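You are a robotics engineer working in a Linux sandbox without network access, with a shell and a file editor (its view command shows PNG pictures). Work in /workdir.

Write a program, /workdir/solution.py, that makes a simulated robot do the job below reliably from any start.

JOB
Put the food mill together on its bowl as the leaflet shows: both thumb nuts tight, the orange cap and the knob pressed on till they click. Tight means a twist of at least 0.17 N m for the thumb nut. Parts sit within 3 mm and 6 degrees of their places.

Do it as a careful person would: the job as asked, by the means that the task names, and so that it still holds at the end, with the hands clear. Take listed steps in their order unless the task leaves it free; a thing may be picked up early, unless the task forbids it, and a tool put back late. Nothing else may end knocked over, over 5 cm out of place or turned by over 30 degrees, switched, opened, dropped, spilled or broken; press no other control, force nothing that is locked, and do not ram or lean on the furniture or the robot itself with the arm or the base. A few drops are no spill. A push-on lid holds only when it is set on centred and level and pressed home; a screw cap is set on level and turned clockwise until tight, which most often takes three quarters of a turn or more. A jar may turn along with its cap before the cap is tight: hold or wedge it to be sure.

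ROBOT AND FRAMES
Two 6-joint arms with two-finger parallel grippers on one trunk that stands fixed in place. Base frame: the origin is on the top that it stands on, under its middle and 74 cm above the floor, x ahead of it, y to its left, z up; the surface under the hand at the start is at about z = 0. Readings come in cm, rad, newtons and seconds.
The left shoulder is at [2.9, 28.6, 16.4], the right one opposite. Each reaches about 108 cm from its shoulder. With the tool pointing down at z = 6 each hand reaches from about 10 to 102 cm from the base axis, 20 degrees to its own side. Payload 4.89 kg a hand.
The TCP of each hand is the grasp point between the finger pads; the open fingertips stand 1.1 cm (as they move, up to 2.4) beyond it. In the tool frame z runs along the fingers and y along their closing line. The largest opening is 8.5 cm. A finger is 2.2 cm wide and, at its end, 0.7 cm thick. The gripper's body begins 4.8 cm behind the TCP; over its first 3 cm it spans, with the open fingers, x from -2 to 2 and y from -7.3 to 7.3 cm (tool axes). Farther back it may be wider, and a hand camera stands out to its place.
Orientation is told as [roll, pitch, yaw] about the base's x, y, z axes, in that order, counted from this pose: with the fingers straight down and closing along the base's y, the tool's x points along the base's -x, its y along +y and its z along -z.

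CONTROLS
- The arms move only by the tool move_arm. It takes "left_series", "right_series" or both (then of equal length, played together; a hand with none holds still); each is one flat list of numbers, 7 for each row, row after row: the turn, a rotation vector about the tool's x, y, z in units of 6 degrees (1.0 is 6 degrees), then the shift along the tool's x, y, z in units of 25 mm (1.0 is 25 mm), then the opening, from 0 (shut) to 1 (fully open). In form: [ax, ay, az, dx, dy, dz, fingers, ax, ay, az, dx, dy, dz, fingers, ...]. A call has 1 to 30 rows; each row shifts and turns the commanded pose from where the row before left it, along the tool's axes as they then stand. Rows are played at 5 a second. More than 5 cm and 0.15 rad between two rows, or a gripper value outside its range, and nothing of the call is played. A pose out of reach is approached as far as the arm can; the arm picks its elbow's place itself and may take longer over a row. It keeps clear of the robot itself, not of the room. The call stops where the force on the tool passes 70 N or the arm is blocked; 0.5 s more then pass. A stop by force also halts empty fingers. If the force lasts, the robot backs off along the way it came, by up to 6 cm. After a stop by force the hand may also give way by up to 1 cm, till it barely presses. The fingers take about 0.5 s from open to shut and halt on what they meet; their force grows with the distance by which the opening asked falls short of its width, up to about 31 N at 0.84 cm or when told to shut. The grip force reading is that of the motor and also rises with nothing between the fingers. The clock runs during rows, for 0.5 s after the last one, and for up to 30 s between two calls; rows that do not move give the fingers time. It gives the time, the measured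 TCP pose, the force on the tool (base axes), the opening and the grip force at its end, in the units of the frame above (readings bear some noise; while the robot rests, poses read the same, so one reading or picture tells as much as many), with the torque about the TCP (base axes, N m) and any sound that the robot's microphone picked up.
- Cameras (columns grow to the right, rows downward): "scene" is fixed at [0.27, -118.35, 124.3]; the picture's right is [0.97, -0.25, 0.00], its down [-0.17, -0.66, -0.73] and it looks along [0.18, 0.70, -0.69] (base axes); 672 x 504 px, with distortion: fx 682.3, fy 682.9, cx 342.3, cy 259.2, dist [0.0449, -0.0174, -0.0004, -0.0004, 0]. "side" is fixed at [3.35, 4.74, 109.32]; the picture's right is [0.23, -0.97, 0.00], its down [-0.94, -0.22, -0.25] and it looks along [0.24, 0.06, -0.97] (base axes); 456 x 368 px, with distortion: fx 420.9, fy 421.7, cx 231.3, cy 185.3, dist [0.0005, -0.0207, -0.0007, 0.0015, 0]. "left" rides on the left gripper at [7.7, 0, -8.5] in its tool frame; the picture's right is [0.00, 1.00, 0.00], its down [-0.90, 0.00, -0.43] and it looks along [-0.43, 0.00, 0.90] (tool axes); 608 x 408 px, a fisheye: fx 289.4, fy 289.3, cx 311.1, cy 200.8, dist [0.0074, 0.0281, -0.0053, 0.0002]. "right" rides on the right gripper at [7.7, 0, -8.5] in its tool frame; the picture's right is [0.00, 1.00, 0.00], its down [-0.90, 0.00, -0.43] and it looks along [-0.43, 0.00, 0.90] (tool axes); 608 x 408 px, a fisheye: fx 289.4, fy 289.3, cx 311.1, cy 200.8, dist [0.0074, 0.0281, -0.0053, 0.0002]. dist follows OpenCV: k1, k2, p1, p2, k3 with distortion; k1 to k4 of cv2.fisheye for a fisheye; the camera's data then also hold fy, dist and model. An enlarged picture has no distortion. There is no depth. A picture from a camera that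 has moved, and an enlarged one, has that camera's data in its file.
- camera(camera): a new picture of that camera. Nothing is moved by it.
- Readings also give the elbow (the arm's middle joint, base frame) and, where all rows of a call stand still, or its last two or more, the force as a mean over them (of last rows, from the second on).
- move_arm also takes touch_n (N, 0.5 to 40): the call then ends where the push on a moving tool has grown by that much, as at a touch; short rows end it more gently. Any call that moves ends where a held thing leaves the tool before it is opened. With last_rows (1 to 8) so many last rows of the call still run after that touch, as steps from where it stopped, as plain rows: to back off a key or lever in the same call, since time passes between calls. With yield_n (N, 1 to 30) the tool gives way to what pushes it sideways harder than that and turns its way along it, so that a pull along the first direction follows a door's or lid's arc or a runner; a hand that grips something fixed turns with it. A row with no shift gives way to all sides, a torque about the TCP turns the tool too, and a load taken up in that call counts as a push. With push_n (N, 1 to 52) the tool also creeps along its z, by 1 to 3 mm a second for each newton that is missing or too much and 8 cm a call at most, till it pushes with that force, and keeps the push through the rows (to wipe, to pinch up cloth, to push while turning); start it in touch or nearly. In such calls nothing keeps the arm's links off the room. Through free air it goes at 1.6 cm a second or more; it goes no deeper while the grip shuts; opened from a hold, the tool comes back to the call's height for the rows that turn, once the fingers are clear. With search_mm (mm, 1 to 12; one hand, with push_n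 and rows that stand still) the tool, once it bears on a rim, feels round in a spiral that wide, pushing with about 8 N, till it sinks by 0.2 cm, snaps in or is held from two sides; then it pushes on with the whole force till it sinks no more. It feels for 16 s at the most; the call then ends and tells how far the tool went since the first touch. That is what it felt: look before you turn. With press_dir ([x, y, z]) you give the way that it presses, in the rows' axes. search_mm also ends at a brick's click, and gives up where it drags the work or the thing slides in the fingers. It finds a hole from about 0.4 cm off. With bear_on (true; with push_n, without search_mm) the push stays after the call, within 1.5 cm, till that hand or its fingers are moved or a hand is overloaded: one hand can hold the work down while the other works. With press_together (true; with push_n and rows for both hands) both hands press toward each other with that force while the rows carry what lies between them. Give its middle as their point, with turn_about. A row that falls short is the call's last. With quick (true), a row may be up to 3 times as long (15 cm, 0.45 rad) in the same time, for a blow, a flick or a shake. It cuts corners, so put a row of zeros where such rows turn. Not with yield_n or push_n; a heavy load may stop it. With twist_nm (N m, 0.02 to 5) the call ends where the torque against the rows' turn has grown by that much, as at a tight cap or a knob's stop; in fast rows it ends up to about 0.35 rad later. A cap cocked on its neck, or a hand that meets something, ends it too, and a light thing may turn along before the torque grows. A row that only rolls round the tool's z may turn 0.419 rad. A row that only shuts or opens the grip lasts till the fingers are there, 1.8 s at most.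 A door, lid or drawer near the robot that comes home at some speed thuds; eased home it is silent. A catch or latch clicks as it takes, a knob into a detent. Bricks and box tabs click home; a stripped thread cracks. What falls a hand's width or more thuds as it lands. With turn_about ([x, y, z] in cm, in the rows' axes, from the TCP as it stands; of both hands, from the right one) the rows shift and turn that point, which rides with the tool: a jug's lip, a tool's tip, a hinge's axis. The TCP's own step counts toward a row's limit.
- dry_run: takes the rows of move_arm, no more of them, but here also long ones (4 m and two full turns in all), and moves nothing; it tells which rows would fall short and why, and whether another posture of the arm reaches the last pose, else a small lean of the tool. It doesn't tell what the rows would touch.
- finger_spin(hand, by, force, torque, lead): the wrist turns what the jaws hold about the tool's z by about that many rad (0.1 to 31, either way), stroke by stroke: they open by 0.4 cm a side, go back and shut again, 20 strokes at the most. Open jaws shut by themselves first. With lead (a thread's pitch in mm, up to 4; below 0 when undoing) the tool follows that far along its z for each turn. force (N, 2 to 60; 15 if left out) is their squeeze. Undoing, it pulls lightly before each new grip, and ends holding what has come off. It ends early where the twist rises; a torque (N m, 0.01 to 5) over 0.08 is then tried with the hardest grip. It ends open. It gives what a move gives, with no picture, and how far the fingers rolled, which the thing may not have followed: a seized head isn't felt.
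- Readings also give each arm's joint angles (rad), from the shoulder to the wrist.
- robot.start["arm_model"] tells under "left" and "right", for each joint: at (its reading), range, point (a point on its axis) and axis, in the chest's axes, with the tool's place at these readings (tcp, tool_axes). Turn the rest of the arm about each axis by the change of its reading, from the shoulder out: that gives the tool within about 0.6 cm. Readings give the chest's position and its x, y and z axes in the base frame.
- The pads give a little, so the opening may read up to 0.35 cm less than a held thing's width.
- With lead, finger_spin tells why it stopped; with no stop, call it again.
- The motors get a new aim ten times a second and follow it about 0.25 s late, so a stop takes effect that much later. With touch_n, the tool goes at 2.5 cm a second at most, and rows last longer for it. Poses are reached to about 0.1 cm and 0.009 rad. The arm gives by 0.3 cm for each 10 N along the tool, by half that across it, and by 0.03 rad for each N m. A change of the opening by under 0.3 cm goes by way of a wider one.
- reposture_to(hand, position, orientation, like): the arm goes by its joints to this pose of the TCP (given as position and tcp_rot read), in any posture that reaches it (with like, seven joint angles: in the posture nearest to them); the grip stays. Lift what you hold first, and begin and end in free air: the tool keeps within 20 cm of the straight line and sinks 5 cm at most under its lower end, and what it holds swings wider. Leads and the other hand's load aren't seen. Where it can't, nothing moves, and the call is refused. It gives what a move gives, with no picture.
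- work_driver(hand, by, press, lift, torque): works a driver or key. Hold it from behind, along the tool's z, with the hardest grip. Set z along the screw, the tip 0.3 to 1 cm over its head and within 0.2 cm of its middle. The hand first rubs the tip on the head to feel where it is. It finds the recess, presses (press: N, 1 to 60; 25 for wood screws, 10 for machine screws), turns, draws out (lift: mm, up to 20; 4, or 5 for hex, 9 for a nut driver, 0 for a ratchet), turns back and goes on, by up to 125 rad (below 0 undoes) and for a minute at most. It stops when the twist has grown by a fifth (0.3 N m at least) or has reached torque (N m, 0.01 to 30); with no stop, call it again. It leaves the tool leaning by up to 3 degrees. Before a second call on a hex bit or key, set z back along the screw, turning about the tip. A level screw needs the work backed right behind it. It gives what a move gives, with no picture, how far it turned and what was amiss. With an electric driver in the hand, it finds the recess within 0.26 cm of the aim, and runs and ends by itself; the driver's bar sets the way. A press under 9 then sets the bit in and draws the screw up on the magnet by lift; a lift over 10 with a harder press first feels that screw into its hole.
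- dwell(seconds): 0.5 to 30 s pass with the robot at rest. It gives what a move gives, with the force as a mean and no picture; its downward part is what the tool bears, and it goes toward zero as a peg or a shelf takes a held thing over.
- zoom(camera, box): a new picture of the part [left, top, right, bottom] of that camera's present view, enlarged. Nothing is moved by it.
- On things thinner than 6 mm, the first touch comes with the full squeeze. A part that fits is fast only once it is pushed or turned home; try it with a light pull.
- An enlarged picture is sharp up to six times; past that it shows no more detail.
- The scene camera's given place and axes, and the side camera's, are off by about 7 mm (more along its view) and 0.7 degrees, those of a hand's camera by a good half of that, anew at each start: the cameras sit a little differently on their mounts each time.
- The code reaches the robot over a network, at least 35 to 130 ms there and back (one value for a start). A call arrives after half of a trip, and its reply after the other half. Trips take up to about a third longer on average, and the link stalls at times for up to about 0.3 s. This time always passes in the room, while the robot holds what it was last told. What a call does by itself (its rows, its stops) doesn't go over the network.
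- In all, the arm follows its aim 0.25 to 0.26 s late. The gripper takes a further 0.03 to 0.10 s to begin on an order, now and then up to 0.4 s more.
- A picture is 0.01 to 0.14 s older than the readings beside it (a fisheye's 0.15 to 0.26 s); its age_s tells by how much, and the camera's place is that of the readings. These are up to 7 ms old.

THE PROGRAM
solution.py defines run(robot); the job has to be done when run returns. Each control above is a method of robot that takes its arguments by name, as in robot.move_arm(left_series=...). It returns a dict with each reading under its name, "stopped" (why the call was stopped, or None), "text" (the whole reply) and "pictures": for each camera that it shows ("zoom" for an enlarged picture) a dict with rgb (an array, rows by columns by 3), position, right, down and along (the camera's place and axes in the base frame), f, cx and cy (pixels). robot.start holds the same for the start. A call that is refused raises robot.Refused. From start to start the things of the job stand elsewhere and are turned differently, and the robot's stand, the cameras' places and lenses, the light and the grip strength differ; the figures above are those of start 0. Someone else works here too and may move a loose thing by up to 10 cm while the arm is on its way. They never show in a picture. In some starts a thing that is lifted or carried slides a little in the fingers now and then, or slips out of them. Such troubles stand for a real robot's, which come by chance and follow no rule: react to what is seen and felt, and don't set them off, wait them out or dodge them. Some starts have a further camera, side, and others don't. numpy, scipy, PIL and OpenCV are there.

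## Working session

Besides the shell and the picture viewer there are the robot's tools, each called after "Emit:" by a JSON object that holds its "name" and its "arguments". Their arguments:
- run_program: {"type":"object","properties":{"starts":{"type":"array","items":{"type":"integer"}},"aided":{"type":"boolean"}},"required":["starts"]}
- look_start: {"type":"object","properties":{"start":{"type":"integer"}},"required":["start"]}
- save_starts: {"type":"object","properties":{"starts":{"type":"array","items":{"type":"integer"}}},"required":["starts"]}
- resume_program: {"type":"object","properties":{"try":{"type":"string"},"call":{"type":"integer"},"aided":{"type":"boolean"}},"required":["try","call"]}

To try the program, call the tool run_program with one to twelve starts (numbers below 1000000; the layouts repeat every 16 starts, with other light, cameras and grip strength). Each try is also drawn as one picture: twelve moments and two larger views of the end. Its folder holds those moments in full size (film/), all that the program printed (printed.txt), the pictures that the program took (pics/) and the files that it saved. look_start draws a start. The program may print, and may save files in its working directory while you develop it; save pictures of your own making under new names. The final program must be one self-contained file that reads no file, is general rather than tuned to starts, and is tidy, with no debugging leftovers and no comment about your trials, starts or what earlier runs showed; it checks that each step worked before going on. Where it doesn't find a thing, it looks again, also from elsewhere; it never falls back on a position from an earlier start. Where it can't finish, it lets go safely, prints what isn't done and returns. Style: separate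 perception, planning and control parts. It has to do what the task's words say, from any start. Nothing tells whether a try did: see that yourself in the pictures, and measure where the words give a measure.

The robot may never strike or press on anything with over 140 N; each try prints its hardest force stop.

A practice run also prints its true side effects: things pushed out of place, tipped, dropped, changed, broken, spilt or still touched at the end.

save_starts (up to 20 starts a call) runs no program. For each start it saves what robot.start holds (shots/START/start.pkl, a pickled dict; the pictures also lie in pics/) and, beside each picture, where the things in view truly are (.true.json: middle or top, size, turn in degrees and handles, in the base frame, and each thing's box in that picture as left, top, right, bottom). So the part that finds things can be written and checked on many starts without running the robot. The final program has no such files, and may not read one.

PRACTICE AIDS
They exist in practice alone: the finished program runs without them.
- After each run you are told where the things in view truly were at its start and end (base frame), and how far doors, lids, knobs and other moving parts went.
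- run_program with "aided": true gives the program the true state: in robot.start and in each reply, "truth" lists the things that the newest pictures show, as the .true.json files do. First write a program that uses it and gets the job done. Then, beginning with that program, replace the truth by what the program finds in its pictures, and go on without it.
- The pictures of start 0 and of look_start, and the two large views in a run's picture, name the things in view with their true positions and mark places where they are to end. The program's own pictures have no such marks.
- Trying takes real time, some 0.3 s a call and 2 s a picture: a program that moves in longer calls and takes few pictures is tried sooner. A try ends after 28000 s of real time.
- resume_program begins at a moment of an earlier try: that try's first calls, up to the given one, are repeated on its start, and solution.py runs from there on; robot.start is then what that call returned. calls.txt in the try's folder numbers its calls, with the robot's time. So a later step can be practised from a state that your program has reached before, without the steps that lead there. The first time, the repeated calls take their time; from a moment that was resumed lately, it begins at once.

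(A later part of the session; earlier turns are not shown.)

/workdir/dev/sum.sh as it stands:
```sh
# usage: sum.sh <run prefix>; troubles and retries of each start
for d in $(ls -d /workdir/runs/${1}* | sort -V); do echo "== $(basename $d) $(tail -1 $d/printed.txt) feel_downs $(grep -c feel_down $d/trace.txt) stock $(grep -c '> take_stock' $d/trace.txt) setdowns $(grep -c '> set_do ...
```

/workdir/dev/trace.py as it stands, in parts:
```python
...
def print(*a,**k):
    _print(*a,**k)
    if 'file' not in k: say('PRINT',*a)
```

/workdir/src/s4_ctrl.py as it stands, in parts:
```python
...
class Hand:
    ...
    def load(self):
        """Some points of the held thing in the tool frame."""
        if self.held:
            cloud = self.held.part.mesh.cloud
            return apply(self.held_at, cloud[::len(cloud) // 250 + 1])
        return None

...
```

Emit:
{"name": "run_program", "arguments": {"starts": [18,19,20,21,22,23,24,25,26,27,28,29], "aided": true}}

```text
start 18: the program ran to its end; ended at 1605 s after 825 calls; force stops 0; side effects: none; picture: runs/029_start18/film.png
truly, at the start (base frame, cm): puree bowl middle [30.5, 14.9, 3.5], turned -179.0 degrees; mill hopper middle [43.3, 51.5, 4.6], turned 159.0 degrees; sieve disc middle [35.6, 32.4, 1.7], turned -89.0 degrees; mill paddle middle [44.5, 1.1, 4.9], turned 95.0 degrees; spacer sleeve middle [41.5, -9.0, 2.2], turned -119.0 degrees; bridge bar middle [35.0, -13.0, 1.6], turned -90.0 degrees; mill crank middle [15.5, -0.5, 1.2], turned 171.0 degrees; thumb nut middle [45.9, 14.6, 0.8], turned 2.0 degrees; thumb nut middle [23.4, -3.5, 0.8], turned 180.0 degrees; shaft cap middle [25.5, -20.8, 0.8], turned 180.0 degrees; crank knob middle [50.3, -19.1, 1.7], turned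 -99.0 degrees; hopper tray middle [39.5, 41.3, 0.6], turned -89.0 degrees; food mill leaflet middle [62.2, 7.8, 13.3], turned -90.0 degrees; crank tray middle [38.0, -13.0, 1.2], turned -90.0 degrees
truly, at the end (base frame, cm): puree bowl middle [30.5, 14.8, 3.5], turned -179.0 degrees; mill hopper middle [27.1, 14.4, 9.4], turned -84.0 degrees; sieve disc middle [30.5, 14.8, 6.9], turned -129.0 degrees; mill paddle middle [44.5, 1.1, 4.9], turned 95.0 degrees; spacer sleeve middle [41.5, -9.0, 2.2], turned -119.0 degrees; bridge bar middle [35.0, -13.0, 1.6], turned -90.0 degrees; mill crank middle [15.5, -0.5, 1.2], turned 171.0 degrees; thumb nut middle [45.9, 14.6, 0.8], turned 2.0 degrees; thumb nut middle [23.4, -3.5, 0.8], turned 180.0 degrees; shaft cap middle [25.5, -20.8, 0.8], turned 180.0 degrees; crank knob middle [50.3, -19.1, 1.7], turned -99.0 degrees; hopper tray middle [39.5, 41.3, 0.6], turned -89.0 degrees; folded yellow baby t-shirt middle [27.0, -60.5, 3.0], turned -89.0 degrees; folded yellow baby t-shirt middle [27.8, -60.2, 1.0], turned -91.0 degrees; crank tray middle [38.0, -13.0, 1.2], turned -90.0 degrees; yellow baby t-shirt middle [6.2, -62.8, 3.1]
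paddle: it cannot be gripped
paddle: it cannot be gripped
paddle: it cannot be gripped
paddle: it cannot be gripped
paddle: it cannot be gripped
paddle: it cannot be gripped
Stopped: gave up on the paddle.
Not done: paddle, sleeve, bridge bar, thumb nut, thumb nut, crank, orange cap, knob.
calls 826 pics 324 cpu 718 wall 2495 MB 351

start 19: the program ran to its end; ended at 1996 s after 877 calls; force stops 0; side effects: none; picture: runs/029_start19/film.png
truly, at the start (base frame, cm): puree bowl middle [27.5, 8.0, 3.5], turned -18.0 degrees; mill hopper middle [38.4, 44.4, 4.6], turned -95.0 degrees; sieve disc middle [33.5, 30.8, 1.7], turned -95.0 degrees; mill paddle middle [42.8, 7.5, 4.7], turned -51.0 degrees; spacer sleeve middle [43.9, -26.8, 2.2], turned -76.0 degrees; bridge bar middle [35.0, -18.0, 1.6], turned -90.0 degrees; mill crank middle [50.0, -20.0, 1.7], turned 5.0 degrees; thumb nut middle [12.7, -12.9, 0.8], turned -19.0 degrees; thumb nut middle [40.0, -9.3, 1.2], turned -119.0 degrees; shaft cap middle [47.3, -34.7, 0.8], turned -160.0 degrees; crank knob middle [22.7, -14.6, 1.7], turned -10.0 degrees; crank tray middle [38.0, -18.0, 1.2], turned -90.0 degrees; food mill leaflet middle [62.5, 7.4, 13.3], turned -91.0 degrees; hopper tray middle [38.3, 39.2, 0.6], turned -95.0 degrees
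truly, at the end (base frame, cm): puree bowl middle [26.7, 8.3, 3.5], turned -25.0 degrees; mill hopper middle [28.2, 11.4, 9.4], turned 152.0 degrees; sieve disc middle [26.5, 8.3, 6.9], turned -139.0 degrees; mill paddle middle [27.5, 7.8, 10.6], turned 150.0 degrees; spacer sleeve middle [26.4, 8.3, 10.4], turned -30.0 degrees; bridge bar middle [26.5, 8.4, 12.5], turned 152.0 degrees; mill crank middle [50.0, -20.0, 1.7], turned 5.0 degrees; thumb nut middle [19.7, 12.0, 13.6], turned -76.0 degrees; thumb nut middle [33.3, 4.7, 13.6], turned -153.0 degrees; shaft cap middle [47.3, -34.7, 0.8], turned -160.0 degrees; crank knob middle [22.7, -14.6, 1.7], turned -10.0 degrees; hopper tray middle [38.3, 39.2, 0.6], turned -95.0 degrees; crank tray middle [38.0, -18.0, 1.2], turned -90.0 degrees; folded yellow baby t-shirt middle [27.0, -65.5, 3.0], turned -89.0 degrees; folded yellow baby t-shirt middle [27.8, -65.2, 1.0], turned -91.0 degrees
thumb nut: it does not get tight
thumb nut: it does not get tight
thumb nut: it does not get tight
thumb nut: it does not get tight
thumb nut: it does not get tight
thumb nut: it does not get tight
thumb nut: it does not get tight
thumb nut: it does not get tight
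thumb nut: it does not get tight
Stopped: gave up on the thumb nut.
Not done: thumb nut, crank, orange cap, knob.
calls 878 pics 186 cpu 142 wall 3291 MB 351

start 20: the program ran to its end; ended at 1327 s after 781 calls; force stops 0; side effects: mill bridge is still touched; picture: runs/029_start20/film.png
truly, at the start (base frame, cm): puree bowl middle [22.7, 10.1, 3.5], turned -87.0 degrees; mill hopper middle [37.8, 48.0, 4.6], turned -98.0 degrees; sieve disc middle [32.2, 34.6, 1.7], turned -98.0 degrees; mill paddle middle [17.3, -4.8, 4.7], turned -131.0 degrees; spacer sleeve middle [57.9, -13.0, 1.8], turned -19.0 degrees; bridge bar middle [35.0, -13.0, 1.6], turned -90.0 degrees; mill crank middle [21.5, -20.2, 1.2], turned 76.0 degrees; thumb nut middle [38.4, 18.6, 0.8], turned -91.0 degrees; thumb nut middle [28.6, 22.4, 0.8], turned 151.0 degrees; shaft cap middle [32.7, 8.8, 0.8], turned -154.0 degrees; crank knob middle [44.4, 10.3, 1.7], turned 40.0 degrees; crank tray middle [38.0, -13.0, 1.2], turned -90.0 degrees; food mill leaflet middle [62.7, 14.0, 13.3], turned -88.0 degrees; hopper tray middle [37.4, 42.8, 0.6], turned -98.0 degrees
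truly, at the end (base frame, cm): puree bowl middle [22.7, 10.1, 3.5], turned -87.0 degrees; mill hopper middle [23.9, 6.8, 9.4], turned 21.0 degrees; sieve disc middle [22.7, 10.1, 6.9], turned -152.0 degrees; mill paddle middle [21.6, 9.6, 10.6], turned 21.0 degrees; spacer sleeve middle [22.7, 10.0, 10.4], turned 16.0 degrees; bridge bar middle [26.9, 37.0, 28.3], turned 0.0 degrees; mill crank middle [21.5, -20.2, 1.2], turned 76.0 degrees; thumb nut middle [38.4, 18.6, 0.8], turned -91.0 degrees; thumb nut middle [28.6, 22.4, 0.8], turned 151.0 degrees; shaft cap middle [32.7, 8.8, 0.8], turned -154.0 degrees; crank knob middle [44.4, 10.3, 1.7], turned 40.0 degrees; hopper tray middle [37.4, 42.8, 0.6], turned -98.0 degrees; folded yellow baby t-shirt middle [27.0, -60.5, 3.0], turned -89.0 degrees; folded yellow baby t-shirt middle [27.8, -60.2, 1.0], turned -91.0 degrees; crank tray middle [38.0, -13.0, 1.2], turned -90.0 degrees; yellow baby t-shirt middle [6.2, -62.8, 3.1]
bridge bar: the right arm fell short
while freeing the hands: there is no room to set the bridge bar down
while freeing the hands: there is no room to set the bridge bar down
while freeing the hands: there is no room to set the bridge bar down
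bridge bar: it cannot be gripped
while freeing the hands: there is no room to set the bridge bar down
while freeing the hands: there is no room to set the bridge bar down
while freeing the hands: there is no room to set the bridge bar down
bridge bar: it cannot be gripped
while freeing the hands: there is no room to set the bridge bar down
while freeing the hands: there is no room to set the bridge bar down
while freeing the hands: there is no room to set the bridge bar down
bridge bar: it cannot be gripped
while freeing the hands: there is no room to set the bridge bar down
while freeing the hands: there is no room to set the bridge bar down
while freeing the hands: there is no room to set the bridge bar down
bridge bar: it cannot be gripped
while freeing the hands: there is no room to set the bridge bar down
while freeing the hands: there is no room to set the bridge bar down
while freeing the hands: there is no room to set the bridge bar down
bridge bar: it cannot be gripped
while freeing the hands: there is no room to set the bridge bar down
while freeing the hands: there is no room to set the bridge bar down
while freeing the hands: there is no room to set the bridge bar down
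Stopped: gave up on the bridge bar.
while freeing the hands: there is no room to set the bridge bar down
while freeing the hands: there is no room to set the bridge bar down
while freeing the hands: there is no room to set the bridge bar down
Not done: bridge bar, thumb nut, thumb nut, crank, orange cap, knob.
calls 782 pics 302 cpu 383 wall 2318 MB 351

start 21: the program ran to its end; ended at 1942 s after 997 calls; force stops 0; side effects: none; picture: runs/029_start21/film.png
truly, at the start (base frame, cm): puree bowl middle [22.4, 6.4, 3.5], turned 47.0 degrees; mill hopper middle [37.8, 41.7, 4.6], turned -90.0 degrees; sieve disc middle [34.4, 27.7, 1.7], turned -90.0 degrees; mill paddle middle [42.1, -32.1, 4.7], turned -166.0 degrees; spacer sleeve middle [43.7, -9.1, 2.2], turned 15.0 degrees; bridge bar middle [35.0, -18.0, 1.6], turned -90.0 degrees; mill crank middle [42.5, 13.5, 1.2], turned 157.0 degrees; thumb nut middle [21.0, -10.1, 0.8], turned 154.0 degrees; thumb nut middle [40.8, -14.1, 1.2], turned -28.0 degrees; shaft cap middle [22.7, -27.8, 0.8], turned -17.0 degrees; crank knob middle [30.7, -35.2, 1.7], turned -82.0 degrees; food mill leaflet middle [62.7, 7.0, 13.3], turned -91.0 degrees; hopper tray middle [38.3, 36.5, 0.6], turned -90.0 degrees; crank tray middle [38.0, -18.0, 1.2], turned -90.0 degrees
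truly, at the end (base frame, cm): puree bowl middle [22.1, 6.4, 3.5], turned 44.0 degrees; mill hopper middle [23.3, 9.7, 9.4], turned 156.0 degrees; sieve disc middle [21.9, 6.4, 6.9], turned -144.0 degrees; mill paddle middle [23.0, 5.9, 10.6], turned 156.0 degrees; spacer sleeve middle [21.9, 6.4, 10.4], turned 37.0 degrees; bridge bar middle [21.9, 6.5, 12.5], turned 156.0 degrees; mill crank middle [42.5, 13.5, 1.2], turned 157.0 degrees; thumb nut middle [14.9, 9.7, 13.6], turned 138.0 degrees; thumb nut middle [29.0, 3.4, 13.6], turned -42.0 degrees; shaft cap middle [22.7, -27.8, 0.8], turned -17.0 degrees; crank knob middle [30.7, -35.2, 1.7], turned -82.0 degrees; hopper tray middle [38.3, 36.5, 0.6], turned -90.0 degrees; crank tray middle [38.0, -18.0, 1.2], turned -90.0 degrees; folded yellow baby t-shirt middle [27.0, -65.5, 3.0], turned -89.0 degrees; folded yellow baby t-shirt middle [27.8, -65.2, 1.0], turned -91.0 degrees
thumb nut: the thumb nut is no longer where it was
thumb nut: it does not get tight
thumb nut: it cannot be gripped
thumb nut: it cannot be gripped
thumb nut: it cannot be gripped
thumb nut: it cannot be gripped
thumb nut: it does not get tight
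thumb nut: it does not get tight
Stopped: gave up on the thumb nut.
Not done: thumb nut, crank, orange cap, knob.
calls 998 pics 319 cpu 289 wall 2945 MB 351

start 22: the program ran to its end; ended at 1312 s after 830 calls; force stops 0; side effects: none; picture: runs/029_start22/film.png
truly, at the start (base frame, cm): puree bowl middle [37.8, 5.6, 3.5], turned -121.0 degrees; mill hopper middle [38.5, 38.1, 4.6], turned -90.0 degrees; sieve disc middle [34.8, 24.1, 1.7], turned -90.0 degrees; mill paddle middle [18.8, -22.6, 4.7], turned 143.0 degrees; spacer sleeve middle [40.0, -20.4, 2.2], turned 62.0 degrees; bridge bar middle [35.0, -23.0, 1.6], turned -90.0 degrees; mill crank middle [57.5, -25.8, 1.2], turned 174.0 degrees; thumb nut middle [25.9, 8.0, 0.8], turned -58.0 degrees; thumb nut middle [30.2, -7.5, 0.8], turned 39.0 degrees; shaft cap middle [36.3, -37.1, 0.8], turned 140.0 degrees; crank knob middle [30.9, -40.3, 1.7], turned 57.0 degrees; food mill leaflet middle [62.2, 6.7, 13.3], turned -89.0 degrees; crank tray middle [38.0, -23.0, 1.2], turned -90.0 degrees; hopper tray middle [38.8, 32.9, 0.6], turned -90.0 degrees
truly, at the end (base frame, cm): puree bowl middle [38.2, 5.5, 3.5], turned -119.0 degrees; mill hopper middle [35.8, 4.1, 8.7], turned -61.0 degrees; sieve disc middle [39.4, 6.1, 8.4], turned -61.0 degrees; mill paddle middle [36.6, 5.2, 10.9], turned -1.0 degrees; spacer sleeve middle [37.6, 5.2, 11.3], turned -118.0 degrees; bridge bar middle [36.7, 4.7, 13.1], turned -61.0 degrees; mill crank middle [57.5, -25.8, 1.2], turned 174.0 degrees; thumb nut middle [21.9, -0.1, 0.8], turned -7.0 degrees; thumb nut middle [30.2, -7.5, 0.8], turned 39.0 degrees; shaft cap middle [36.3, -37.1, 0.8], turned 140.0 degrees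; crank knob middle [30.9, -40.3, 1.7], turned 57.0 degrees; hopper tray middle [38.8, 32.9, 0.6], turned -90.0 degrees; crank tray middle [38.0, -23.0, 1.2], turned -90.0 degrees; folded yellow baby t-shirt middle [27.0, -70.5, 3.0], turned -89.0 degrees; folded yellow baby t-shirt middle [27.8, -70.2, 1.0], turned -91.0 degrees
sleeve: it cannot be gripped
sleeve: it cannot be gripped
sleeve: a call was refused: row 1 steps farther than a row can; nothing moved
thumb nut: the mill is not where it was
thumb nut: the mill is not where it was
thumb nut: the mill is not where it was
thumb nut: the mill is not where it was
thumb nut: the mill is not where it was
thumb nut: the mill is not where it was
Stopped: gave up on the thumb nut.
Not done: thumb nut, thumb nut, crank, orange cap, knob.
calls 830 pics 241 cpu 261 wall 1873 MB 352

start 23: the program ran to its end; ended at 1315 s after 824 calls; force stops 0; side effects: none; picture: runs/029_start23/film.png
truly, at the start (base frame, cm): puree bowl middle [27.0, 4.3, 3.5], turned -131.0 degrees; mill hopper middle [35.6, 42.7, 4.6], turned 154.0 degrees; sieve disc middle [33.8, 23.0, 1.7], turned -85.0 degrees; mill paddle middle [42.5, -16.3, 5.1], turned -90.0 degrees; spacer sleeve middle [51.9, -24.7, 1.8], turned 16.0 degrees; bridge bar middle [35.0, -23.0, 1.6], turned -90.0 degrees; mill crank middle [29.4, -40.4, 1.2], turned -32.0 degrees; thumb nut middle [19.7, -19.6, 0.8], turned 85.0 degrees; thumb nut middle [21.8, -9.4, 0.8], turned -140.0 degrees; shaft cap middle [23.5, -20.2, 0.8], turned -3.0 degrees; crank knob middle [40.1, -4.2, 1.7], turned 157.0 degrees; crank tray middle [38.0, -23.0, 1.2], turned -90.0 degrees; food mill leaflet middle [62.5, 2.1, 13.3], turned -91.0 degrees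; hopper tray middle [37.0, 32.1, 0.6], turned -85.0 degrees
truly, at the end (base frame, cm): puree bowl middle [27.0, 4.2, 3.5], turned -131.0 degrees; mill hopper middle [26.9, 7.5, 9.4], turned -179.0 degrees; sieve disc middle [27.0, 4.1, 6.9], turned -116.0 degrees; mill paddle middle [42.5, -16.3, 5.1], turned -90.0 degrees; spacer sleeve middle [51.9, -24.7, 1.8], turned 16.0 degrees; bridge bar middle [35.0, -23.0, 1.6], turned -90.0 degrees; mill crank middle [29.4, -40.4, 1.2], turned -32.0 degrees; thumb nut middle [19.7, -19.6, 0.8], turned 85.0 degrees; thumb nut middle [21.8, -9.4, 0.8], turned -140.0 degrees; shaft cap middle [23.5, -20.2, 0.8], turned -3.0 degrees; crank knob middle [40.1, -4.2, 1.7], turned 157.0 degrees; hopper tray middle [37.0, 32.1, 0.6], turned -85.0 degrees; crank tray middle [38.0, -23.0, 1.2], turned -90.0 degrees; folded yellow baby t-shirt middle [27.0, -70.5, 3.0], turned -89.0 degrees; folded yellow baby t-shirt middle [27.8, -70.2, 1.0], turned -91.0 degrees
paddle: it cannot be gripped
paddle: it cannot be gripped
paddle: it cannot be gripped
paddle: it cannot be gripped
paddle: it cannot be gripped
paddle: it cannot be gripped
Stopped: gave up on the paddle.
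Not done: paddle, sleeve, bridge bar, thumb nut, thumb nut, crank, orange cap, knob.
calls 825 pics 324 cpu 456 wall 2003 MB 352

start 24: the program ran to its end; ended at 1732 s after 1114 calls; force stops 0; side effects: mill bridge is still touched; picture: runs/029_start24/film.png
truly, at the start (base frame, cm): puree bowl middle [28.7, 13.7, 3.5], turned 146.0 degrees; mill hopper middle [33.3, 46.2, 4.6], turned -93.0 degrees; sieve disc middle [28.8, 32.5, 1.7], turned -93.0 degrees; mill paddle middle [41.7, -7.5, 5.1], turned 177.0 degrees; spacer sleeve middle [42.4, 6.4, 1.8], turned 47.0 degrees; bridge bar middle [30.0, -13.0, 1.6], turned -90.0 degrees; mill crank middle [16.7, -1.1, 1.2], turned -55.0 degrees; thumb nut middle [15.8, -13.1, 0.8], turned 127.0 degrees; thumb nut middle [45.3, -17.0, 0.8], turned -124.0 degrees; shaft cap middle [39.6, -19.7, 1.2], turned -58.0 degrees; crank knob middle [41.4, 14.5, 1.7], turned 135.0 degrees; hopper tray middle [33.4, 41.0, 0.6], turned -93.0 degrees; food mill leaflet middle [57.6, 10.9, 13.3], turned -90.0 degrees; crank tray middle [33.0, -13.0, 1.2], turned -90.0 degrees
truly, at the end (base frame, cm): puree bowl middle [28.7, 13.7, 3.5], turned 146.0 degrees; mill hopper middle [25.2, 13.2, 9.4], turned -80.0 degrees; sieve disc middle [28.7, 13.7, 6.9], turned -129.0 degrees; mill paddle middle [28.5, 14.8, 10.6], turned -82.0 degrees; spacer sleeve middle [28.7, 13.7, 10.4], turned 55.0 degrees; bridge bar middle [27.3, -37.1, 28.4], turned -180.0 degrees; mill crank middle [16.7, -1.1, 1.2], turned -55.0 degrees; thumb nut middle [15.8, -13.1, 0.8], turned 127.0 degrees; thumb nut middle [45.3, -17.0, 0.8], turned -124.0 degrees; shaft cap middle [39.6, -19.7, 1.2], turned -58.0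 degrees; crank knob middle [41.4, 14.5, 1.7], turned 135.0 degrees; hopper tray middle [33.4, 41.0, 0.6], turned -93.0 degrees; folded yellow baby t-shirt middle [22.0, -60.5, 3.0], turned -89.0 degrees; folded yellow baby t-shirt middle [22.8, -60.2, 1.0], turned -91.0 degrees; crank tray middle [33.0, -13.0, 1.2], turned -90.0 degrees
bridge bar: it does not go down to its seat
while freeing the hands: there is no room to set the bridge bar down
while freeing the hands: there is no room to set the bridge bar down
while freeing the hands: there is no room to set the bridge bar down
bridge bar: it cannot be gripped
while freeing the hands: there is no room to set the bridge bar down
while freeing the hands: there is no room to set the bridge bar down
while freeing the hands: there is no room to set the bridge bar down
bridge bar: the bridge bar slipped out of the fingers
bridge bar: it does not go down to its seat
while freeing the hands: there is no room to set the bridge bar down
while freeing the hands: there is no room to set the bridge bar down
while freeing the hands: there is no room to set the bridge bar down
bridge bar: it cannot be gripped
while freeing the hands: there is no room to set the bridge bar down
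while freeing the hands: there is no room to set the bridge bar down
while freeing the hands: there is no room to set the bridge bar down
bridge bar: it cannot be gripped
Stopped: gave up on the bridge bar.
Not done: bridge bar, thumb nut, thumb nut, crank, orange cap, knob.
calls 1115 pics 345 cpu 274 wall 2653 MB 351

start 25: the program ran to its end; ended at 1277 s after 693 calls; force stops 0; side effects: none; picture: runs/029_start25/film.png
truly, at the start (base frame, cm): puree bowl middle [26.2, 9.6, 3.5], turned -165.0 degrees; mill hopper middle [26.6, 39.1, 4.6], turned -90.0 degrees; sieve disc middle [23.1, 25.1, 1.7], turned -90.0 degrees; mill paddle middle [14.4, -16.4, 4.8], turned 166.0 degrees; spacer sleeve middle [27.5, -2.2, 1.8], turned 0.0 degrees; bridge bar middle [25.0, -18.0, 1.6], turned -90.0 degrees; mill crank middle [28.1, -35.4, 1.2], turned -173.0 degrees; thumb nut middle [33.7, -18.2, 1.2], turned 24.0 degrees; thumb nut middle [16.5, -1.7, 0.8], turned 58.0 degrees; shaft cap middle [34.3, -23.9, 1.2], turned 54.0 degrees; crank knob middle [15.3, -28.1, 1.7], turned 169.0 degrees; food mill leaflet middle [52.4, 3.1, 13.3], turned -88.0 degrees; crank tray middle [28.0, -18.0, 1.2], turned -90.0 degrees; hopper tray middle [27.0, 33.9, 0.6], turned -90.0 degrees
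truly, at the end (base frame, cm): puree bowl middle [26.1, 10.0, 3.5], turned -164.0 degrees; mill hopper middle [27.4, 6.9, 9.4], turned 26.0 degrees; sieve disc middle [23.1, 25.1, 1.7], turned -90.0 degrees; mill paddle middle [14.4, -16.4, 4.8], turned 166.0 degrees; spacer sleeve middle [27.5, -2.2, 1.8], turned 0.0 degrees; bridge bar middle [25.0, -18.0, 1.6], turned -90.0 degrees; mill crank middle [28.1, -35.4, 1.2], turned -173.0 degrees; thumb nut middle [33.7, -18.2, 1.2], turned 24.0 degrees; thumb nut middle [16.5, -1.7, 0.8], turned 58.0 degrees; shaft cap middle [34.3, -23.9, 1.2], turned 54.0 degrees; crank knob middle [15.3, -28.1, 1.7], turned 169.0 degrees; hopper tray middle [27.0, 33.9, 0.6], turned -90.0 degrees; crank tray middle [28.0, -18.0, 1.2], turned -90.0 degrees; folded yellow baby t-shirt middle [17.0, -65.5, 3.0], turned -89.0 degrees; folded yellow baby t-shirt middle [17.8, -65.2, 1.0], turned -91.0 degrees
hopper: the hopper does not sit in its place
hopper: it cannot be gripped
hopper: it cannot be gripped
hopper: it cannot be gripped
hopper: it cannot be gripped
hopper: it cannot be gripped
Stopped: gave up on the hopper.
Not done: hopper, sieve disc, paddle, sleeve, bridge bar, thumb nut, thumb nut, crank, orange cap, knob.
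calls 694 pics 266 cpu 570 wall 2121 MB 351

start 26: the program ran to its end; ended at 1818 s after 761 calls; force stops 0; side effects: none; picture: runs/029_start26/film.png
truly, at the start (base frame, cm): puree bowl middle [23.7, 8.4, 3.5], turned -129.0 degrees; mill hopper middle [38.3, 40.1, 4.6], turned -88.0 degrees; sieve disc middle [35.2, 26.0, 1.7], turned -88.0 degrees; mill paddle middle [45.7, 1.8, 4.7], turned -173.0 degrees; spacer sleeve middle [48.4, 12.2, 1.8], turned -37.0 degrees; bridge bar middle [35.0, -18.0, 1.6], turned -90.0 degrees; mill crank middle [19.0, -24.0, 1.2], turned -118.0 degrees; thumb nut middle [25.8, -14.8, 0.8], turned -19.0 degrees; thumb nut middle [24.5, -3.1, 0.8], turned -9.0 degrees; shaft cap middle [45.4, -8.4, 1.2], turned -38.0 degrees; crank knob middle [20.5, -30.5, 1.7], turned 175.0 degrees; food mill leaflet middle [62.9, 15.2, 13.3], turned -90.0 degrees; hopper tray middle [38.9, 35.0, 0.6], turned -88.0 degrees; crank tray middle [38.0, -18.0, 1.2], turned -90.0 degrees
truly, at the end (base frame, cm): puree bowl middle [23.1, 8.7, 3.5], turned -134.0 degrees; mill hopper middle [24.4, 11.8, 9.4], turned 156.0 degrees; sieve disc middle [23.0, 8.6, 6.9], turned -127.0 degrees; mill paddle middle [24.0, 8.1, 10.6], turned 156.0 degrees; spacer sleeve middle [22.9, 8.6, 10.4], turned -64.0 degrees; bridge bar middle [23.1, 8.6, 12.5], turned 156.0 degrees; mill crank middle [19.0, -24.0, 1.2], turned -118.0 degrees; thumb nut middle [30.1, 5.6, 13.6], turned -84.0 degrees; thumb nut middle [16.0, 11.8, 13.6], turned -79.0 degrees; shaft cap middle [44.9, -11.8, 1.2], turned -49.0 degrees; crank knob middle [20.3, -31.0, 1.7], turned 174.0 degrees; hopper tray middle [38.9, 35.0, 0.6], turned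 -88.0 degrees; crank tray middle [33.4, -19.3, 1.2], turned -102.0 degrees; folded yellow baby t-shirt middle [27.0, -65.5, 3.0], turned -89.0 degrees; folded yellow baby t-shirt middle [27.8, -65.2, 1.0], turned -91.0 degrees
bridge bar: the left arm was stopped: stopped in row 2 (right hand): the held thing left the tool; the commanded pose is now the measured one
while freeing the hands: there is no room to set the bridge bar down
while freeing the hands: there is no room to set the bridge bar down
while freeing the hands: there is no room to set the bridge bar down
bridge bar: the bridge bar slipped out of the fingers
thumb nut: the thumb nut is no longer where it was
thumb nut: it does not get tight
thumb nut: it does not get tight
thumb nut: it does not get tight
thumb nut: it does not get tight
crank: the fingers met something on the way to the crank
crank: the fingers met something on the way to the crank
crank: the fingers met something on the way to the crank
crank: the fingers met something on the way to the crank
crank: the fingers met something on the way to the crank
crank: the fingers met something on the way to the crank
Stopped: gave up on the crank.
Not done: crank, orange cap, knob.
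calls 762 pics 167 cpu 103 wall 3013 MB 351

start 27: the program ran to its end; ended at 1267 s after 740 calls; force stops 0; side effects: none; picture: runs/029_start27/film.png
truly, at the start (base frame, cm): puree bowl middle [24.5, 3.1, 3.5], turned -81.0 degrees; mill hopper middle [36.4, 39.5, 4.6], turned 165.0 degrees; sieve disc middle [30.6, 18.6, 1.7], turned -88.0 degrees; mill paddle middle [37.5, -16.3, 5.1], turned -90.0 degrees; spacer sleeve middle [29.5, -7.0, 1.8], turned -116.0 degrees; bridge bar middle [30.0, -23.0, 1.6], turned -90.0 degrees; mill crank middle [43.2, -40.3, 1.2], turned -75.0 degrees; thumb nut middle [38.9, 3.9, 0.8], turned 49.0 degrees; thumb nut middle [15.2, -16.6, 0.8], turned -43.0 degrees; shaft cap middle [20.6, -16.2, 0.8], turned 176.0 degrees; crank knob middle [37.7, -28.1, 2.1], turned 95.0 degrees; food mill leaflet middle [57.9, 1.5, 13.3], turned -90.0 degrees; crank tray middle [33.0, -23.0, 1.2], turned -90.0 degrees; hopper tray middle [34.3, 27.5, 0.6], turned -88.0 degrees
truly, at the end (base frame, cm): puree bowl middle [24.5, 3.0, 3.5], turned -81.0 degrees; mill hopper middle [25.7, 6.0, 9.4], turned 156.0 degrees; sieve disc middle [24.3, 2.7, 6.9], turned -97.0 degrees; mill paddle middle [25.3, 2.1, 10.6], turned 146.0 degrees; spacer sleeve middle [24.3, 2.8, 10.4], turned -139.0 degrees; bridge bar middle [24.4, 2.8, 12.5], turned 156.0 degrees; mill crank middle [43.2, -40.3, 1.2], turned -75.0 degrees; thumb nut middle [38.9, 3.9, 0.8], turned 49.0 degrees; thumb nut middle [15.2, -16.6, 0.8], turned -43.0 degrees; shaft cap middle [20.6, -16.2, 0.8], turned 176.0 degrees; crank knob middle [37.7, -28.1, 2.1], turned 95.0 degrees; hopper tray middle [34.3, 27.5, 0.6], turned -88.0 degrees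; crank tray middle [33.0, -23.0, 1.2], turned -90.0 degrees; folded yellow baby t-shirt middle [22.0, -70.5, 3.0], turned -89.0 degrees; folded yellow baby t-shirt middle [22.8, -70.2, 1.0], turned -91.0 degrees
sieve disc: the sieve disc slipped out of the fingers
paddle: it cannot be gripped
paddle: it cannot be gripped
paddle: it cannot be gripped
thumb nut: there is no clear way for the arm
thumb nut: there is no clear way for the arm
thumb nut: there is no clear way for the arm
thumb nut: there is no clear way for the arm
thumb nut: there is no clear way for the arm
thumb nut: there is no clear way for the arm
Stopped: gave up on the thumb nut.
Not done: thumb nut, thumb nut, crank, orange cap, knob.
calls 741 pics 252 cpu 389 wall 1923 MB 352

start 28: the program ran to its end; ended at 1559 s after 747 calls; force stops 0; side effects: none; picture: runs/029_start28/film.png
truly, at the start (base frame, cm): puree bowl middle [37.6, 16.6, 3.5], turned -93.0 degrees; mill hopper middle [34.0, 49.1, 4.6], turned -91.0 degrees; sieve disc middle [34.2, 32.6, 1.7], turned -91.0 degrees; mill paddle middle [21.8, 13.1, 4.7], turned 81.0 degrees; spacer sleeve middle [38.9, -8.6, 2.2], turned 148.0 degrees; bridge bar middle [34.6, -13.9, 1.6], turned -89.0 degrees; mill crank middle [17.5, -20.7, 1.2], turned 19.0 degrees; thumb nut middle [25.9, 20.6, 0.8], turned 1.0 degrees; thumb nut middle [34.0, 6.9, 0.8], turned -90.0 degrees; shaft cap middle [35.6, -35.7, 0.8], turned 70.0 degrees; crank knob middle [46.0, 1.3, 1.7], turned 145.0 degrees; crank tray middle [37.6, -13.8, 1.2], turned -89.0 degrees; hopper tray middle [38.3, 41.3, 0.6], turned -91.0 degrees; food mill leaflet middle [61.8, 11.5, 13.3], turned -87.0 degrees
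truly, at the end (base frame, cm): puree bowl middle [37.6, 16.1, 3.5], turned -97.0 degrees; mill hopper middle [34.1, 15.9, 9.4], turned -90.0 degrees; sieve disc middle [37.5, 15.8, 6.9], turned -111.0 degrees; mill paddle middle [37.6, 17.0, 10.6], turned -95.0 degrees; spacer sleeve middle [37.5, 15.7, 10.4], turned -170.0 degrees; bridge bar middle [37.4, 15.9, 12.5], turned -90.0 degrees; mill crank middle [17.5, -20.7, 1.2], turned 19.0 degrees; thumb nut middle [25.9, 20.6, 0.8], turned 1.0 degrees; thumb nut middle [37.5, 8.2, 13.6], turned -140.0 degrees; shaft cap middle [35.6, -35.7, 0.8], turned 70.0 degrees; crank knob middle [46.0, 1.3, 1.7], turned 145.0 degrees; hopper tray middle [38.3, 41.3, 0.6], turned -91.0 degrees; folded yellow baby t-shirt middle [27.0, -60.5, 3.0], turned -89.0 degrees; folded yellow baby t-shirt middle [27.8, -60.2, 1.0], turned -91.0 degrees; crank tray middle [37.6, -13.8, 1.2], turned -89.0 degrees; yellow baby t-shirt middle [6.2, -62.8, 3.1]
sleeve: it does not go down to its seat
thumb nut: it does not get tight
thumb nut: it does not get tight
thumb nut: it does not get tight
thumb nut: it does not get tight
thumb nut: it does not get tight
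thumb nut: it does not get tight
Stopped: gave up on the thumb nut.
Not done: thumb nut, thumb nut, crank, orange cap, knob.
calls 748 pics 142 cpu 130 wall 2600 MB 351

start 29: the program ran to its end; ended at 576 s after 360 calls; force stops 0; side effects: mill bridge is still touched; picture: runs/029_start29/film.png
truly, at the start (base frame, cm): puree bowl middle [19.4, 8.3, 3.5], turned 69.0 degrees; mill hopper middle [28.7, 41.8, 4.6], turned -178.0 degrees; sieve disc middle [29.4, 25.1, 1.7], turned -86.0 degrees; mill paddle middle [37.5, -11.3, 5.1], turned -90.0 degrees; spacer sleeve middle [21.3, -2.6, 1.8], turned -7.0 degrees; bridge bar middle [30.0, -18.0, 1.6], turned -90.0 degrees; mill crank middle [51.4, -18.9, 1.2], turned 170.0 degrees; thumb nut middle [16.9, -20.1, 0.8], turned -159.0 degrees; thumb nut middle [36.2, 3.9, 0.8], turned -129.0 degrees; shaft cap middle [24.6, -27.6, 1.2], turned 65.0 degrees; crank knob middle [17.2, -7.6, 1.7], turned 126.0 degrees; food mill leaflet middle [58.1, 6.7, 13.3], turned -89.0 degrees; hopper tray middle [32.8, 34.2, 0.6], turned -86.0 degrees; crank tray middle [33.0, -18.0, 1.2], turned -90.0 degrees
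truly, at the end (base frame, cm): puree bowl middle [19.4, 8.3, 3.5], turned 68.0 degrees; mill hopper middle [16.0, 9.3, 9.4], turned -109.0 degrees; sieve disc middle [19.1, 8.2, 6.9], turned -122.0 degrees; mill paddle middle [19.5, 9.2, 10.6], turned -113.0 degrees; spacer sleeve middle [19.0, 8.1, 10.4], turned -46.0 degrees; bridge bar middle [26.9, -36.8, 28.1], turned 180.0 degrees; mill crank middle [51.4, -18.9, 1.2], turned 170.0 degrees; thumb nut middle [16.9, -20.1, 0.8], turned -159.0 degrees; thumb nut middle [36.2, 3.9, 0.8], turned -129.0 degrees; shaft cap middle [24.6, -27.6, 1.2], turned 65.0 degrees; crank knob middle [17.2, -7.6, 1.7], turned 126.0 degrees; hopper tray middle [32.8, 34.2, 0.6], turned -86.0 degrees; crank tray middle [33.0, -18.0, 1.2], turned -90.0 degrees; folded yellow baby t-shirt middle [22.0, -65.5, 3.0], turned -89.0 degrees; folded yellow baby t-shirt middle [22.8, -65.2, 1.0], turned -91.0 degrees
bridge bar: there is no clear way for the arm
while freeing the hands: there is no clear way for the arm
while freeing the hands: there is no clear way for the arm
while freeing the hands: there is no clear way for the arm
bridge bar: there is no clear way for the arm
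while freeing the hands: there is no room to set the bridge bar down
while freeing the hands: there is no room to set the bridge bar down
while freeing the hands: there is no room to set the bridge bar down
bridge bar: it cannot be gripped
while freeing the hands: there is no room to set the bridge bar down
while freeing the hands: there is no room to set the bridge bar down
while freeing the hands: there is no room to set the bridge bar down
bridge bar: it was not found
while freeing the hands: there is no room to set the bridge bar down
while freeing the hands: there is no room to set the bridge bar down
while freeing the hands: there is no room to set the bridge bar down
bridge bar: it was not found
while freeing the hands: there is no room to set the bridge bar down
while freeing the hands: there is no room to set the bridge bar down
while freeing the hands: there is no room to set the bridge bar down
bridge bar: it was not found
while freeing the hands: there is no room to set the bridge bar down
while freeing the hands: there is no room to set the bridge bar down
while freeing the hands: there is no room to set the bridge bar down
Stopped: gave up on the bridge bar.
while freeing the hands: there is no room to set the bridge bar down
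while freeing the hands: there is no room to set the bridge bar down
while freeing the hands: there is no room to set the bridge bar down
Not done: bridge bar, thumb nut, thumb nut, crank, orange cap, knob.
calls 361 pics 106 cpu 141 wall 1007 MB 351
```

```bash
cd /workdir; bash dev/sum.sh 029; paste - - - < /tmp/mon.txt | awk 'NR%6==0{print $1,$4,$9}' | tr '\n' ';'
```

```text
== 029_start18 calls 826 pics 324 cpu 718 wall 2495 MB 351 feel_downs 3 stock 25 setdowns 0 left 275 
#240 t408 PRINT paddle: it cannot be gripped
#356 t648 PRINT paddle: it cannot be gripped
#472 t880 PRINT paddle: it cannot be gripped
#590 t1115 PRINT paddle: it cannot be gripped
#707 t1352 PRINT paddle: it cannot be gripped
#824 t1582 PRINT paddle: it cannot be gripped
#825 t1605 PRINT Stopped: gave up on the paddle.
#825 t1605 PRINT Not done: paddle, sleeve, bridge bar, thumb nut, thumb nut, crank, orange cap, knob.
== 029_start19 calls 878 pics 186 cpu 142 wall 3291 MB 351 feel_downs 8 stock 5 setdowns 0 left 160 
#357 t714 PRINT thumb nut: it does not get tight
#407 t836 PRINT thumb nut: it does not get tight
#457 t957 PRINT thumb nut: it does not get tight
#621 t1380 PRINT thumb nut: it does not get tight
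#671 t1501 PRINT thumb nut: it does not get tight
#721 t1622 PRINT thumb nut: it does not get tight
#771 t1741 PRINT thumb nut: it does not get tight
#821 t1862 PRINT thumb nut: it does not get tight
== 029_start20 calls 782 pics 302 cpu 383 wall 2318 MB 351 feel_downs 5 stock 21 setdowns 21 right 20 
#216 t348 PRINT bridge bar: the right arm fell short
#220 t359 PRINT while freeing the hands: there is no room to set the bridge bar down
#220 t359 PRINT while freeing the hands: there is no room to set the bridge bar down
#220 t359 PRINT while freeing the hands: there is no room to set the bridge bar down
#332 t539 PRINT bridge bar: it cannot be gripped
#332 t539 PRINT while freeing the hands: there is no room to set the bridge bar down
#332 t539 PRINT while freeing the hands: there is no room to set the bridge bar down
#332 t539 PRINT while freeing the hands: there is no room to set the bridge bar down
== 029_start21 calls 998 pics 319 cpu 289 wall 2945 MB 351 feel_downs 8 stock 19 setdowns 0 left 160 
#251 t401 PRINT thumb nut: the thumb nut is no longer where it was
#364 t741 PRINT thumb nut: it does not get tight
#534 t1019 PRINT thumb nut: it cannot be gripped
#652 t1200 PRINT thumb nut: it cannot be gripped
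#768 t1377 PRINT thumb nut: it cannot be gripped
#887 t1551 PRINT thumb nut: it cannot be gripped
#941 t1803 PRINT thumb nut: it does not get tight
#991 t1928 PRINT thumb nut: it does not get tight
== 029_start22 calls 830 pics 241 cpu 261 wall 1873 MB 352 feel_downs 27 stock 11 setdowns 8 left 250 
#307 t490 PRINT sleeve: it cannot be gripped
#424 t676 PRINT sleeve: it cannot be gripped
#474 t768 PRINT sleeve: a call was refused: row 1 steps farther than a row can; nothing moved
#684 t1054 PRINT thumb nut: the mill is not where it was
#711 t1100 PRINT thumb nut: the mill is not where it was
#738 t1147 PRINT thumb nut: the mill is not where it was
#765 t1194 PRINT thumb nut: the mill is not where it was
#792 t1242 PRINT thumb nut: the mill is not where it was
== 029_start23 calls 825 pics 324 cpu 456 wall 2003 MB 352 feel_downs 2 stock 25 setdowns 0 left 180 
#238 t368 PRINT paddle: it cannot be gripped
#355 t558 PRINT paddle: it cannot be gripped
#471 t747 PRINT paddle: it cannot be gripped
#590 t941 PRINT paddle: it cannot be gripped
#707 t1130 PRINT paddle: it cannot be gripped
#824 t1315 PRINT paddle: it cannot be gripped
#824 t1315 PRINT Stopped: gave up on the paddle.
#824 t1315 PRINT Not done: paddle, sleeve, bridge bar, thumb nut, thumb nut, crank, orange cap, knob.
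== 029_start24 calls 1115 pics 345 cpu 274 wall 2653 MB 351 feel_downs 36 stock 15 setdowns 12 left 275 
#286 t426 PRINT bridge bar: it does not go down to its seat
#290 t436 PRINT while freeing the hands: there is no room to set the bridge bar down
#290 t436 PRINT while freeing the hands: there is no room to set the bridge bar down
#290 t436 PRINT while freeing the hands: there is no room to set the bridge bar down
#466 t710 PRINT bridge bar: it cannot be gripped
#466 t710 PRINT while freeing the hands: there is no room to set the bridge bar down
#466 t710 PRINT while freeing the hands: there is no room to set the bridge bar down
#466 t710 PRINT while freeing the hands: there is no room to set the bridge bar down
== 029_start25 calls 694 pics 266 cpu 570 wall 2121 MB 351 feel_downs 5 stock 21 setdowns 0 right 20 right 20 right 20 right 20 right 20 right 20 
#104 t182 PRINT hopper: the hopper does not sit in its place
#222 t395 PRINT hopper: it cannot be gripped
#341 t614 PRINT hopper: it cannot be gripped
#458 t834 PRINT hopper: it cannot be gripped
#575 t1053 PRINT hopper: it cannot be gripped
#693 t1277 PRINT hopper: it cannot be gripped
#693 t1277 PRINT Stopped: gave up on the hopper.
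#693 t1277 PRINT Not done: hopper, sieve disc, paddle, sleeve, bridge bar, thumb nut, thumb nut, crank, orange cap, knob.
== 029_start26 calls 762 pics 167 cpu 103 wall 3013 MB 351 feel_downs 16 stock 3 setdowns 4 left 160 
#220 t337 PRINT bridge bar: the left arm was stopped: stopped in row 2 (right hand): the held thing left the tool; the commanded pose is now the measured one
#220 t337 PRINT while freeing the hands: there is no room to set the bridge bar down
#220 t337 PRINT while freeing the hands: there is no room to set the bridge bar down
#220 t337 PRINT while freeing the hands: there is no room to set the bridge bar down
#221 t340 PRINT bridge bar: the bridge bar slipped out of the fingers
#320 t482 PRINT thumb nut: the thumb nut is no longer where it was
#424 t806 PRINT thumb nut: it does not get tight
#535 t1275 PRINT thumb nut: it does not get tight
== 029_start27 calls 741 pics 252 cpu 389 wall 1923 MB 352 feel_downs 14 stock 15 setdowns 0 left 160 
#106 t182 PRINT sieve disc: the sieve disc slipped out of the fingers
#280 t445 PRINT paddle: it cannot be gripped
#396 t638 PRINT paddle: it cannot be gripped
#512 t828 PRINT paddle: it cannot be gripped
#698 t1103 PRINT thumb nut: there is no clear way for the arm
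#706 t1133 PRINT thumb nut: there is no clear way for the arm
#714 t1164 PRINT thumb nut: there is no clear way for the arm
#722 t1194 PRINT thumb nut: there is no clear way for the arm
== 029_start28 calls 748 pics 142 cpu 130 wall 2600 MB 351 feel_downs 29 stock 3 setdowns 2 left 275 
#272 t439 PRINT sleeve: it does not go down to its seat
#490 t921 PRINT thumb nut: it does not get tight
#540 t1044 PRINT thumb nut: it does not get tight
#590 t1170 PRINT thumb nut: it does not get tight
#640 t1290 PRINT thumb nut: it does not get tight
#690 t1418 PRINT thumb nut: it does not get tight
#740 t1545 PRINT thumb nut: it does not get tight
#746 t1558 PRINT Stopped: gave up on the thumb nut.
== 029_start29 calls 361 pics 106 cpu 141 wall 1007 MB 351 feel_downs 13 stock 4 setdowns 18 left 250 
#263 t397 PRINT bridge bar: there is no clear way for the arm
#263 t397 PRINT while freeing the hands: there is no clear way for the arm
#263 t397 PRINT while freeing the hands: there is no clear way for the arm
#263 t397 PRINT while freeing the hands: there is no clear way for the arm
#283 t468 PRINT bridge bar: there is no clear way for the arm
#285 t480 PRINT while freeing the hands: there is no room to set the bridge bar down
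#285 t480 PRINT while freeing the hands: there is no room to set the bridge bar down
#285 t480 PRINT while freeing the hands: there is no room to set the bridge bar down
23:17:56 2467 14.77;23:23:57 2503 5.55;23:29:57 2395 5.70;23:35:57 2364 4.94;23:41:57 2418 3.79;23:47:58 1870 3.23;23:53:58 1514 1.07;23:59:58 904 0.14;00:05:58 529 0.02;
```

```bash
cd /workdir && grep -hE " (spin|twist)\(" runs/029_start19/trace.txt | head -9 | cut -c1-150; for s in 19 21 26 28; do grep -hE " twist\(" runs/029_start$s/trace.txt | awk '{printf "%s ",$5}'; echo; done; python3 - <<'EOF'
import pickle
log=pickle.load(open('/workdir/runs/029_start19/log.pkl','rb'))
i0=[i for i,(n,k,r) in enumerate(log) if 'twist_nm' in k][0]
for i in range(i0-3,i0+7):
    n,k,r=log[i]; print(i,n,[x for x in k if 'series' not in x],r['time'],r['right_position'],r['right_tcp_rot'],r['right_wrist_torque'],r['right_wrist_force'],r['right_gripper_width'],r['right_finger_force'],r['left_wrist_torque'],(r['stopped'] or '')[:120])
EOF
```

```text
#337 t589 spin(31,0.20) -> False z15.88 19.373
#338 t661 spin(31,0.20) -> True z15.70 16.65
#342 t668 twist(0.25) -> -0.24 dz stopped in row 6 (right hand): the torque grew by the amount asked; the commanded pose is now the measured one
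#343 t678 spin(31,0.20) -> True z15.72 0.017
#347 t683 twist(0.25) -> 0.08 dz stopped in row 3 (right hand): the torque grew by the amount asked; the commanded pose is now the measured one
#348 t694 spin(31,0.20) -> True z15.75 0.017
#352 t698 twist(0.25) -> -0.15 dz stopped in row 3 (right hand): the torque grew by the amount asked; the commanded pose is now the measured one
#353 t709 spin(31,0.20) -> True z15.79 0.0
#357 t714 twist(0.25) -> 0.14 dz stopped in row 3 (right hand): the torque grew by the amount asked; the commanded pose is now the measured one
-0.24 0.08 -0.15 0.14 -0.22 -0.10 0.14 -0.04 0.13 -0.08 -0.01 -0.20 -0.04 0.14 0.16 0.23 0.10 0.14 -0.20 0.04 -0.01 -0.04 0.19 0.04 -0.03 -0.11 -0.09 0.14 -0.04 -0.29 -0.09 -0.00 -0.11 0.02 -0.06 -0.12 -0.07 -0.13 -0.01 -0.11 -0.15 0.11 -0.16 -0.13 -0.09 
0.01 -0.15 -0.06 -0.05 -0.20 -0.01 0.22 -0.17 -0.19 -0.01 -0.09 -0.07 -0.03 0.03 -0.12 0.12 
-0.12 -0.12 -0.05 -0.10 0.11 0.07 -0.12 0.23 -0.04 -0.04 -0.05 0.10 -0.04 -0.02 -0.06 -0.01 -0.03 -0.03 -0.01 -0.01 -0.04 0.00 0.28 
-0.13 -0.00 -0.13 -0.12 -0.15 -0.09 -0.08 -0.05 -0.08 -0.14 -0.15 -0.02 -0.04 -0.15 -0.12 -0.14 -0.06 -0.01 0.03 -0.16 -0.03 0.04 0.14 -0.01 0.00 -0.07 0.01 0.19 -0.08 
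338 finger_spin ['hand', 'by', 'force', 'lead', 'torque'] 661.2 [20.35, 10.41, 15.7] [0.016, 0.019, 1.676] [0.0, 0.04, 0.0] [-0.6, 0.9, 0.1] 3.54 0.0 [0.05, -0.01, 0.01] the twist at the wrist rose to the torque asked for
339 move_arm [] 661.9 [20.35, 10.42, 15.7] [0.016, 0.019, 1.676] [-0.01, 0.0, 0.02] [-0.4, 0.2, 0.0] 3.54 0.0 [0.04, -0.03, 0.01] 
340 move_arm [] 663.3 [20.36, 10.42, 15.71] [0.014, 0.019, 1.676] [0.0, 0.3, 0.0] [1.2, 1.1, -0.2] 2.32 43.0 [-0.01, -0.27, -0.17] 
341 move_arm ['twist_nm'] 665.8 [20.35, 10.39, 15.71] [0.011, 0.016, 1.616] [-0.05, 0.16, -0.22] [1.6, 0.3, -0.2] 2.32 42.6 [0.13, -0.12, 0.16] stopped in row 6 (right hand): the torque grew by the amount asked; the commanded pose is now the measured one
342 move_arm [] 667.6 [20.35, 10.4, 15.71] [0.011, 0.016, 1.618] [-0.04, -0.05, -0.02] [-0.1, 0.1, -0.1] 3.51 0.0 [-0.03, 0.0, -0.01] 
343 finger_spin ['hand', 'by', 'force', 'lead', 'torque'] 678.0 [20.33, 10.4, 15.72] [0.007, 0.016, 1.534] [0.02, -0.02, -0.01] [-1.2, 0.1, -0.6] 3.51 0.0 [0.08, 0.0, -0.01] the twist at the wrist rose to the torque asked for
344 move_arm [] 678.8 [20.33, 10.4, 15.72] [0.007, 0.016, 1.534] [0.02, 0.01, 0.0] [0.6, 0.0, 0.7] 3.51 0.1 [0.05, 0.01, -0.03] 
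345 move_arm [] 680.1 [20.33, 10.4, 15.73] [0.007, 0.016, 1.534] [0.14, 0.13, -0.01] [0.6, -0.1, 0.2] 2.32 42.7 [-0.06, -0.07, -0.07] 
346 move_arm ['twist_nm'] 681.2 [20.32, 10.41, 15.73] [0.007, 0.016, 1.524] [0.05, -0.3, 0.08] [-0.3, -0.7, 1.3] 2.32 42.5 [-0.03, 0.32, -0.03] stopped in row 3 (right hand): the torque grew by the amount asked; the commanded pose is now the measured one
347 move_arm [] 682.6 [20.33, 10.42, 15.73] [0.007, 0.016, 1.524] [-0.05, 0.03, 0.02] [0.5, 0.0, 0.1] 3.52 0.0 [0.03, 0.0, 0.01] 
```

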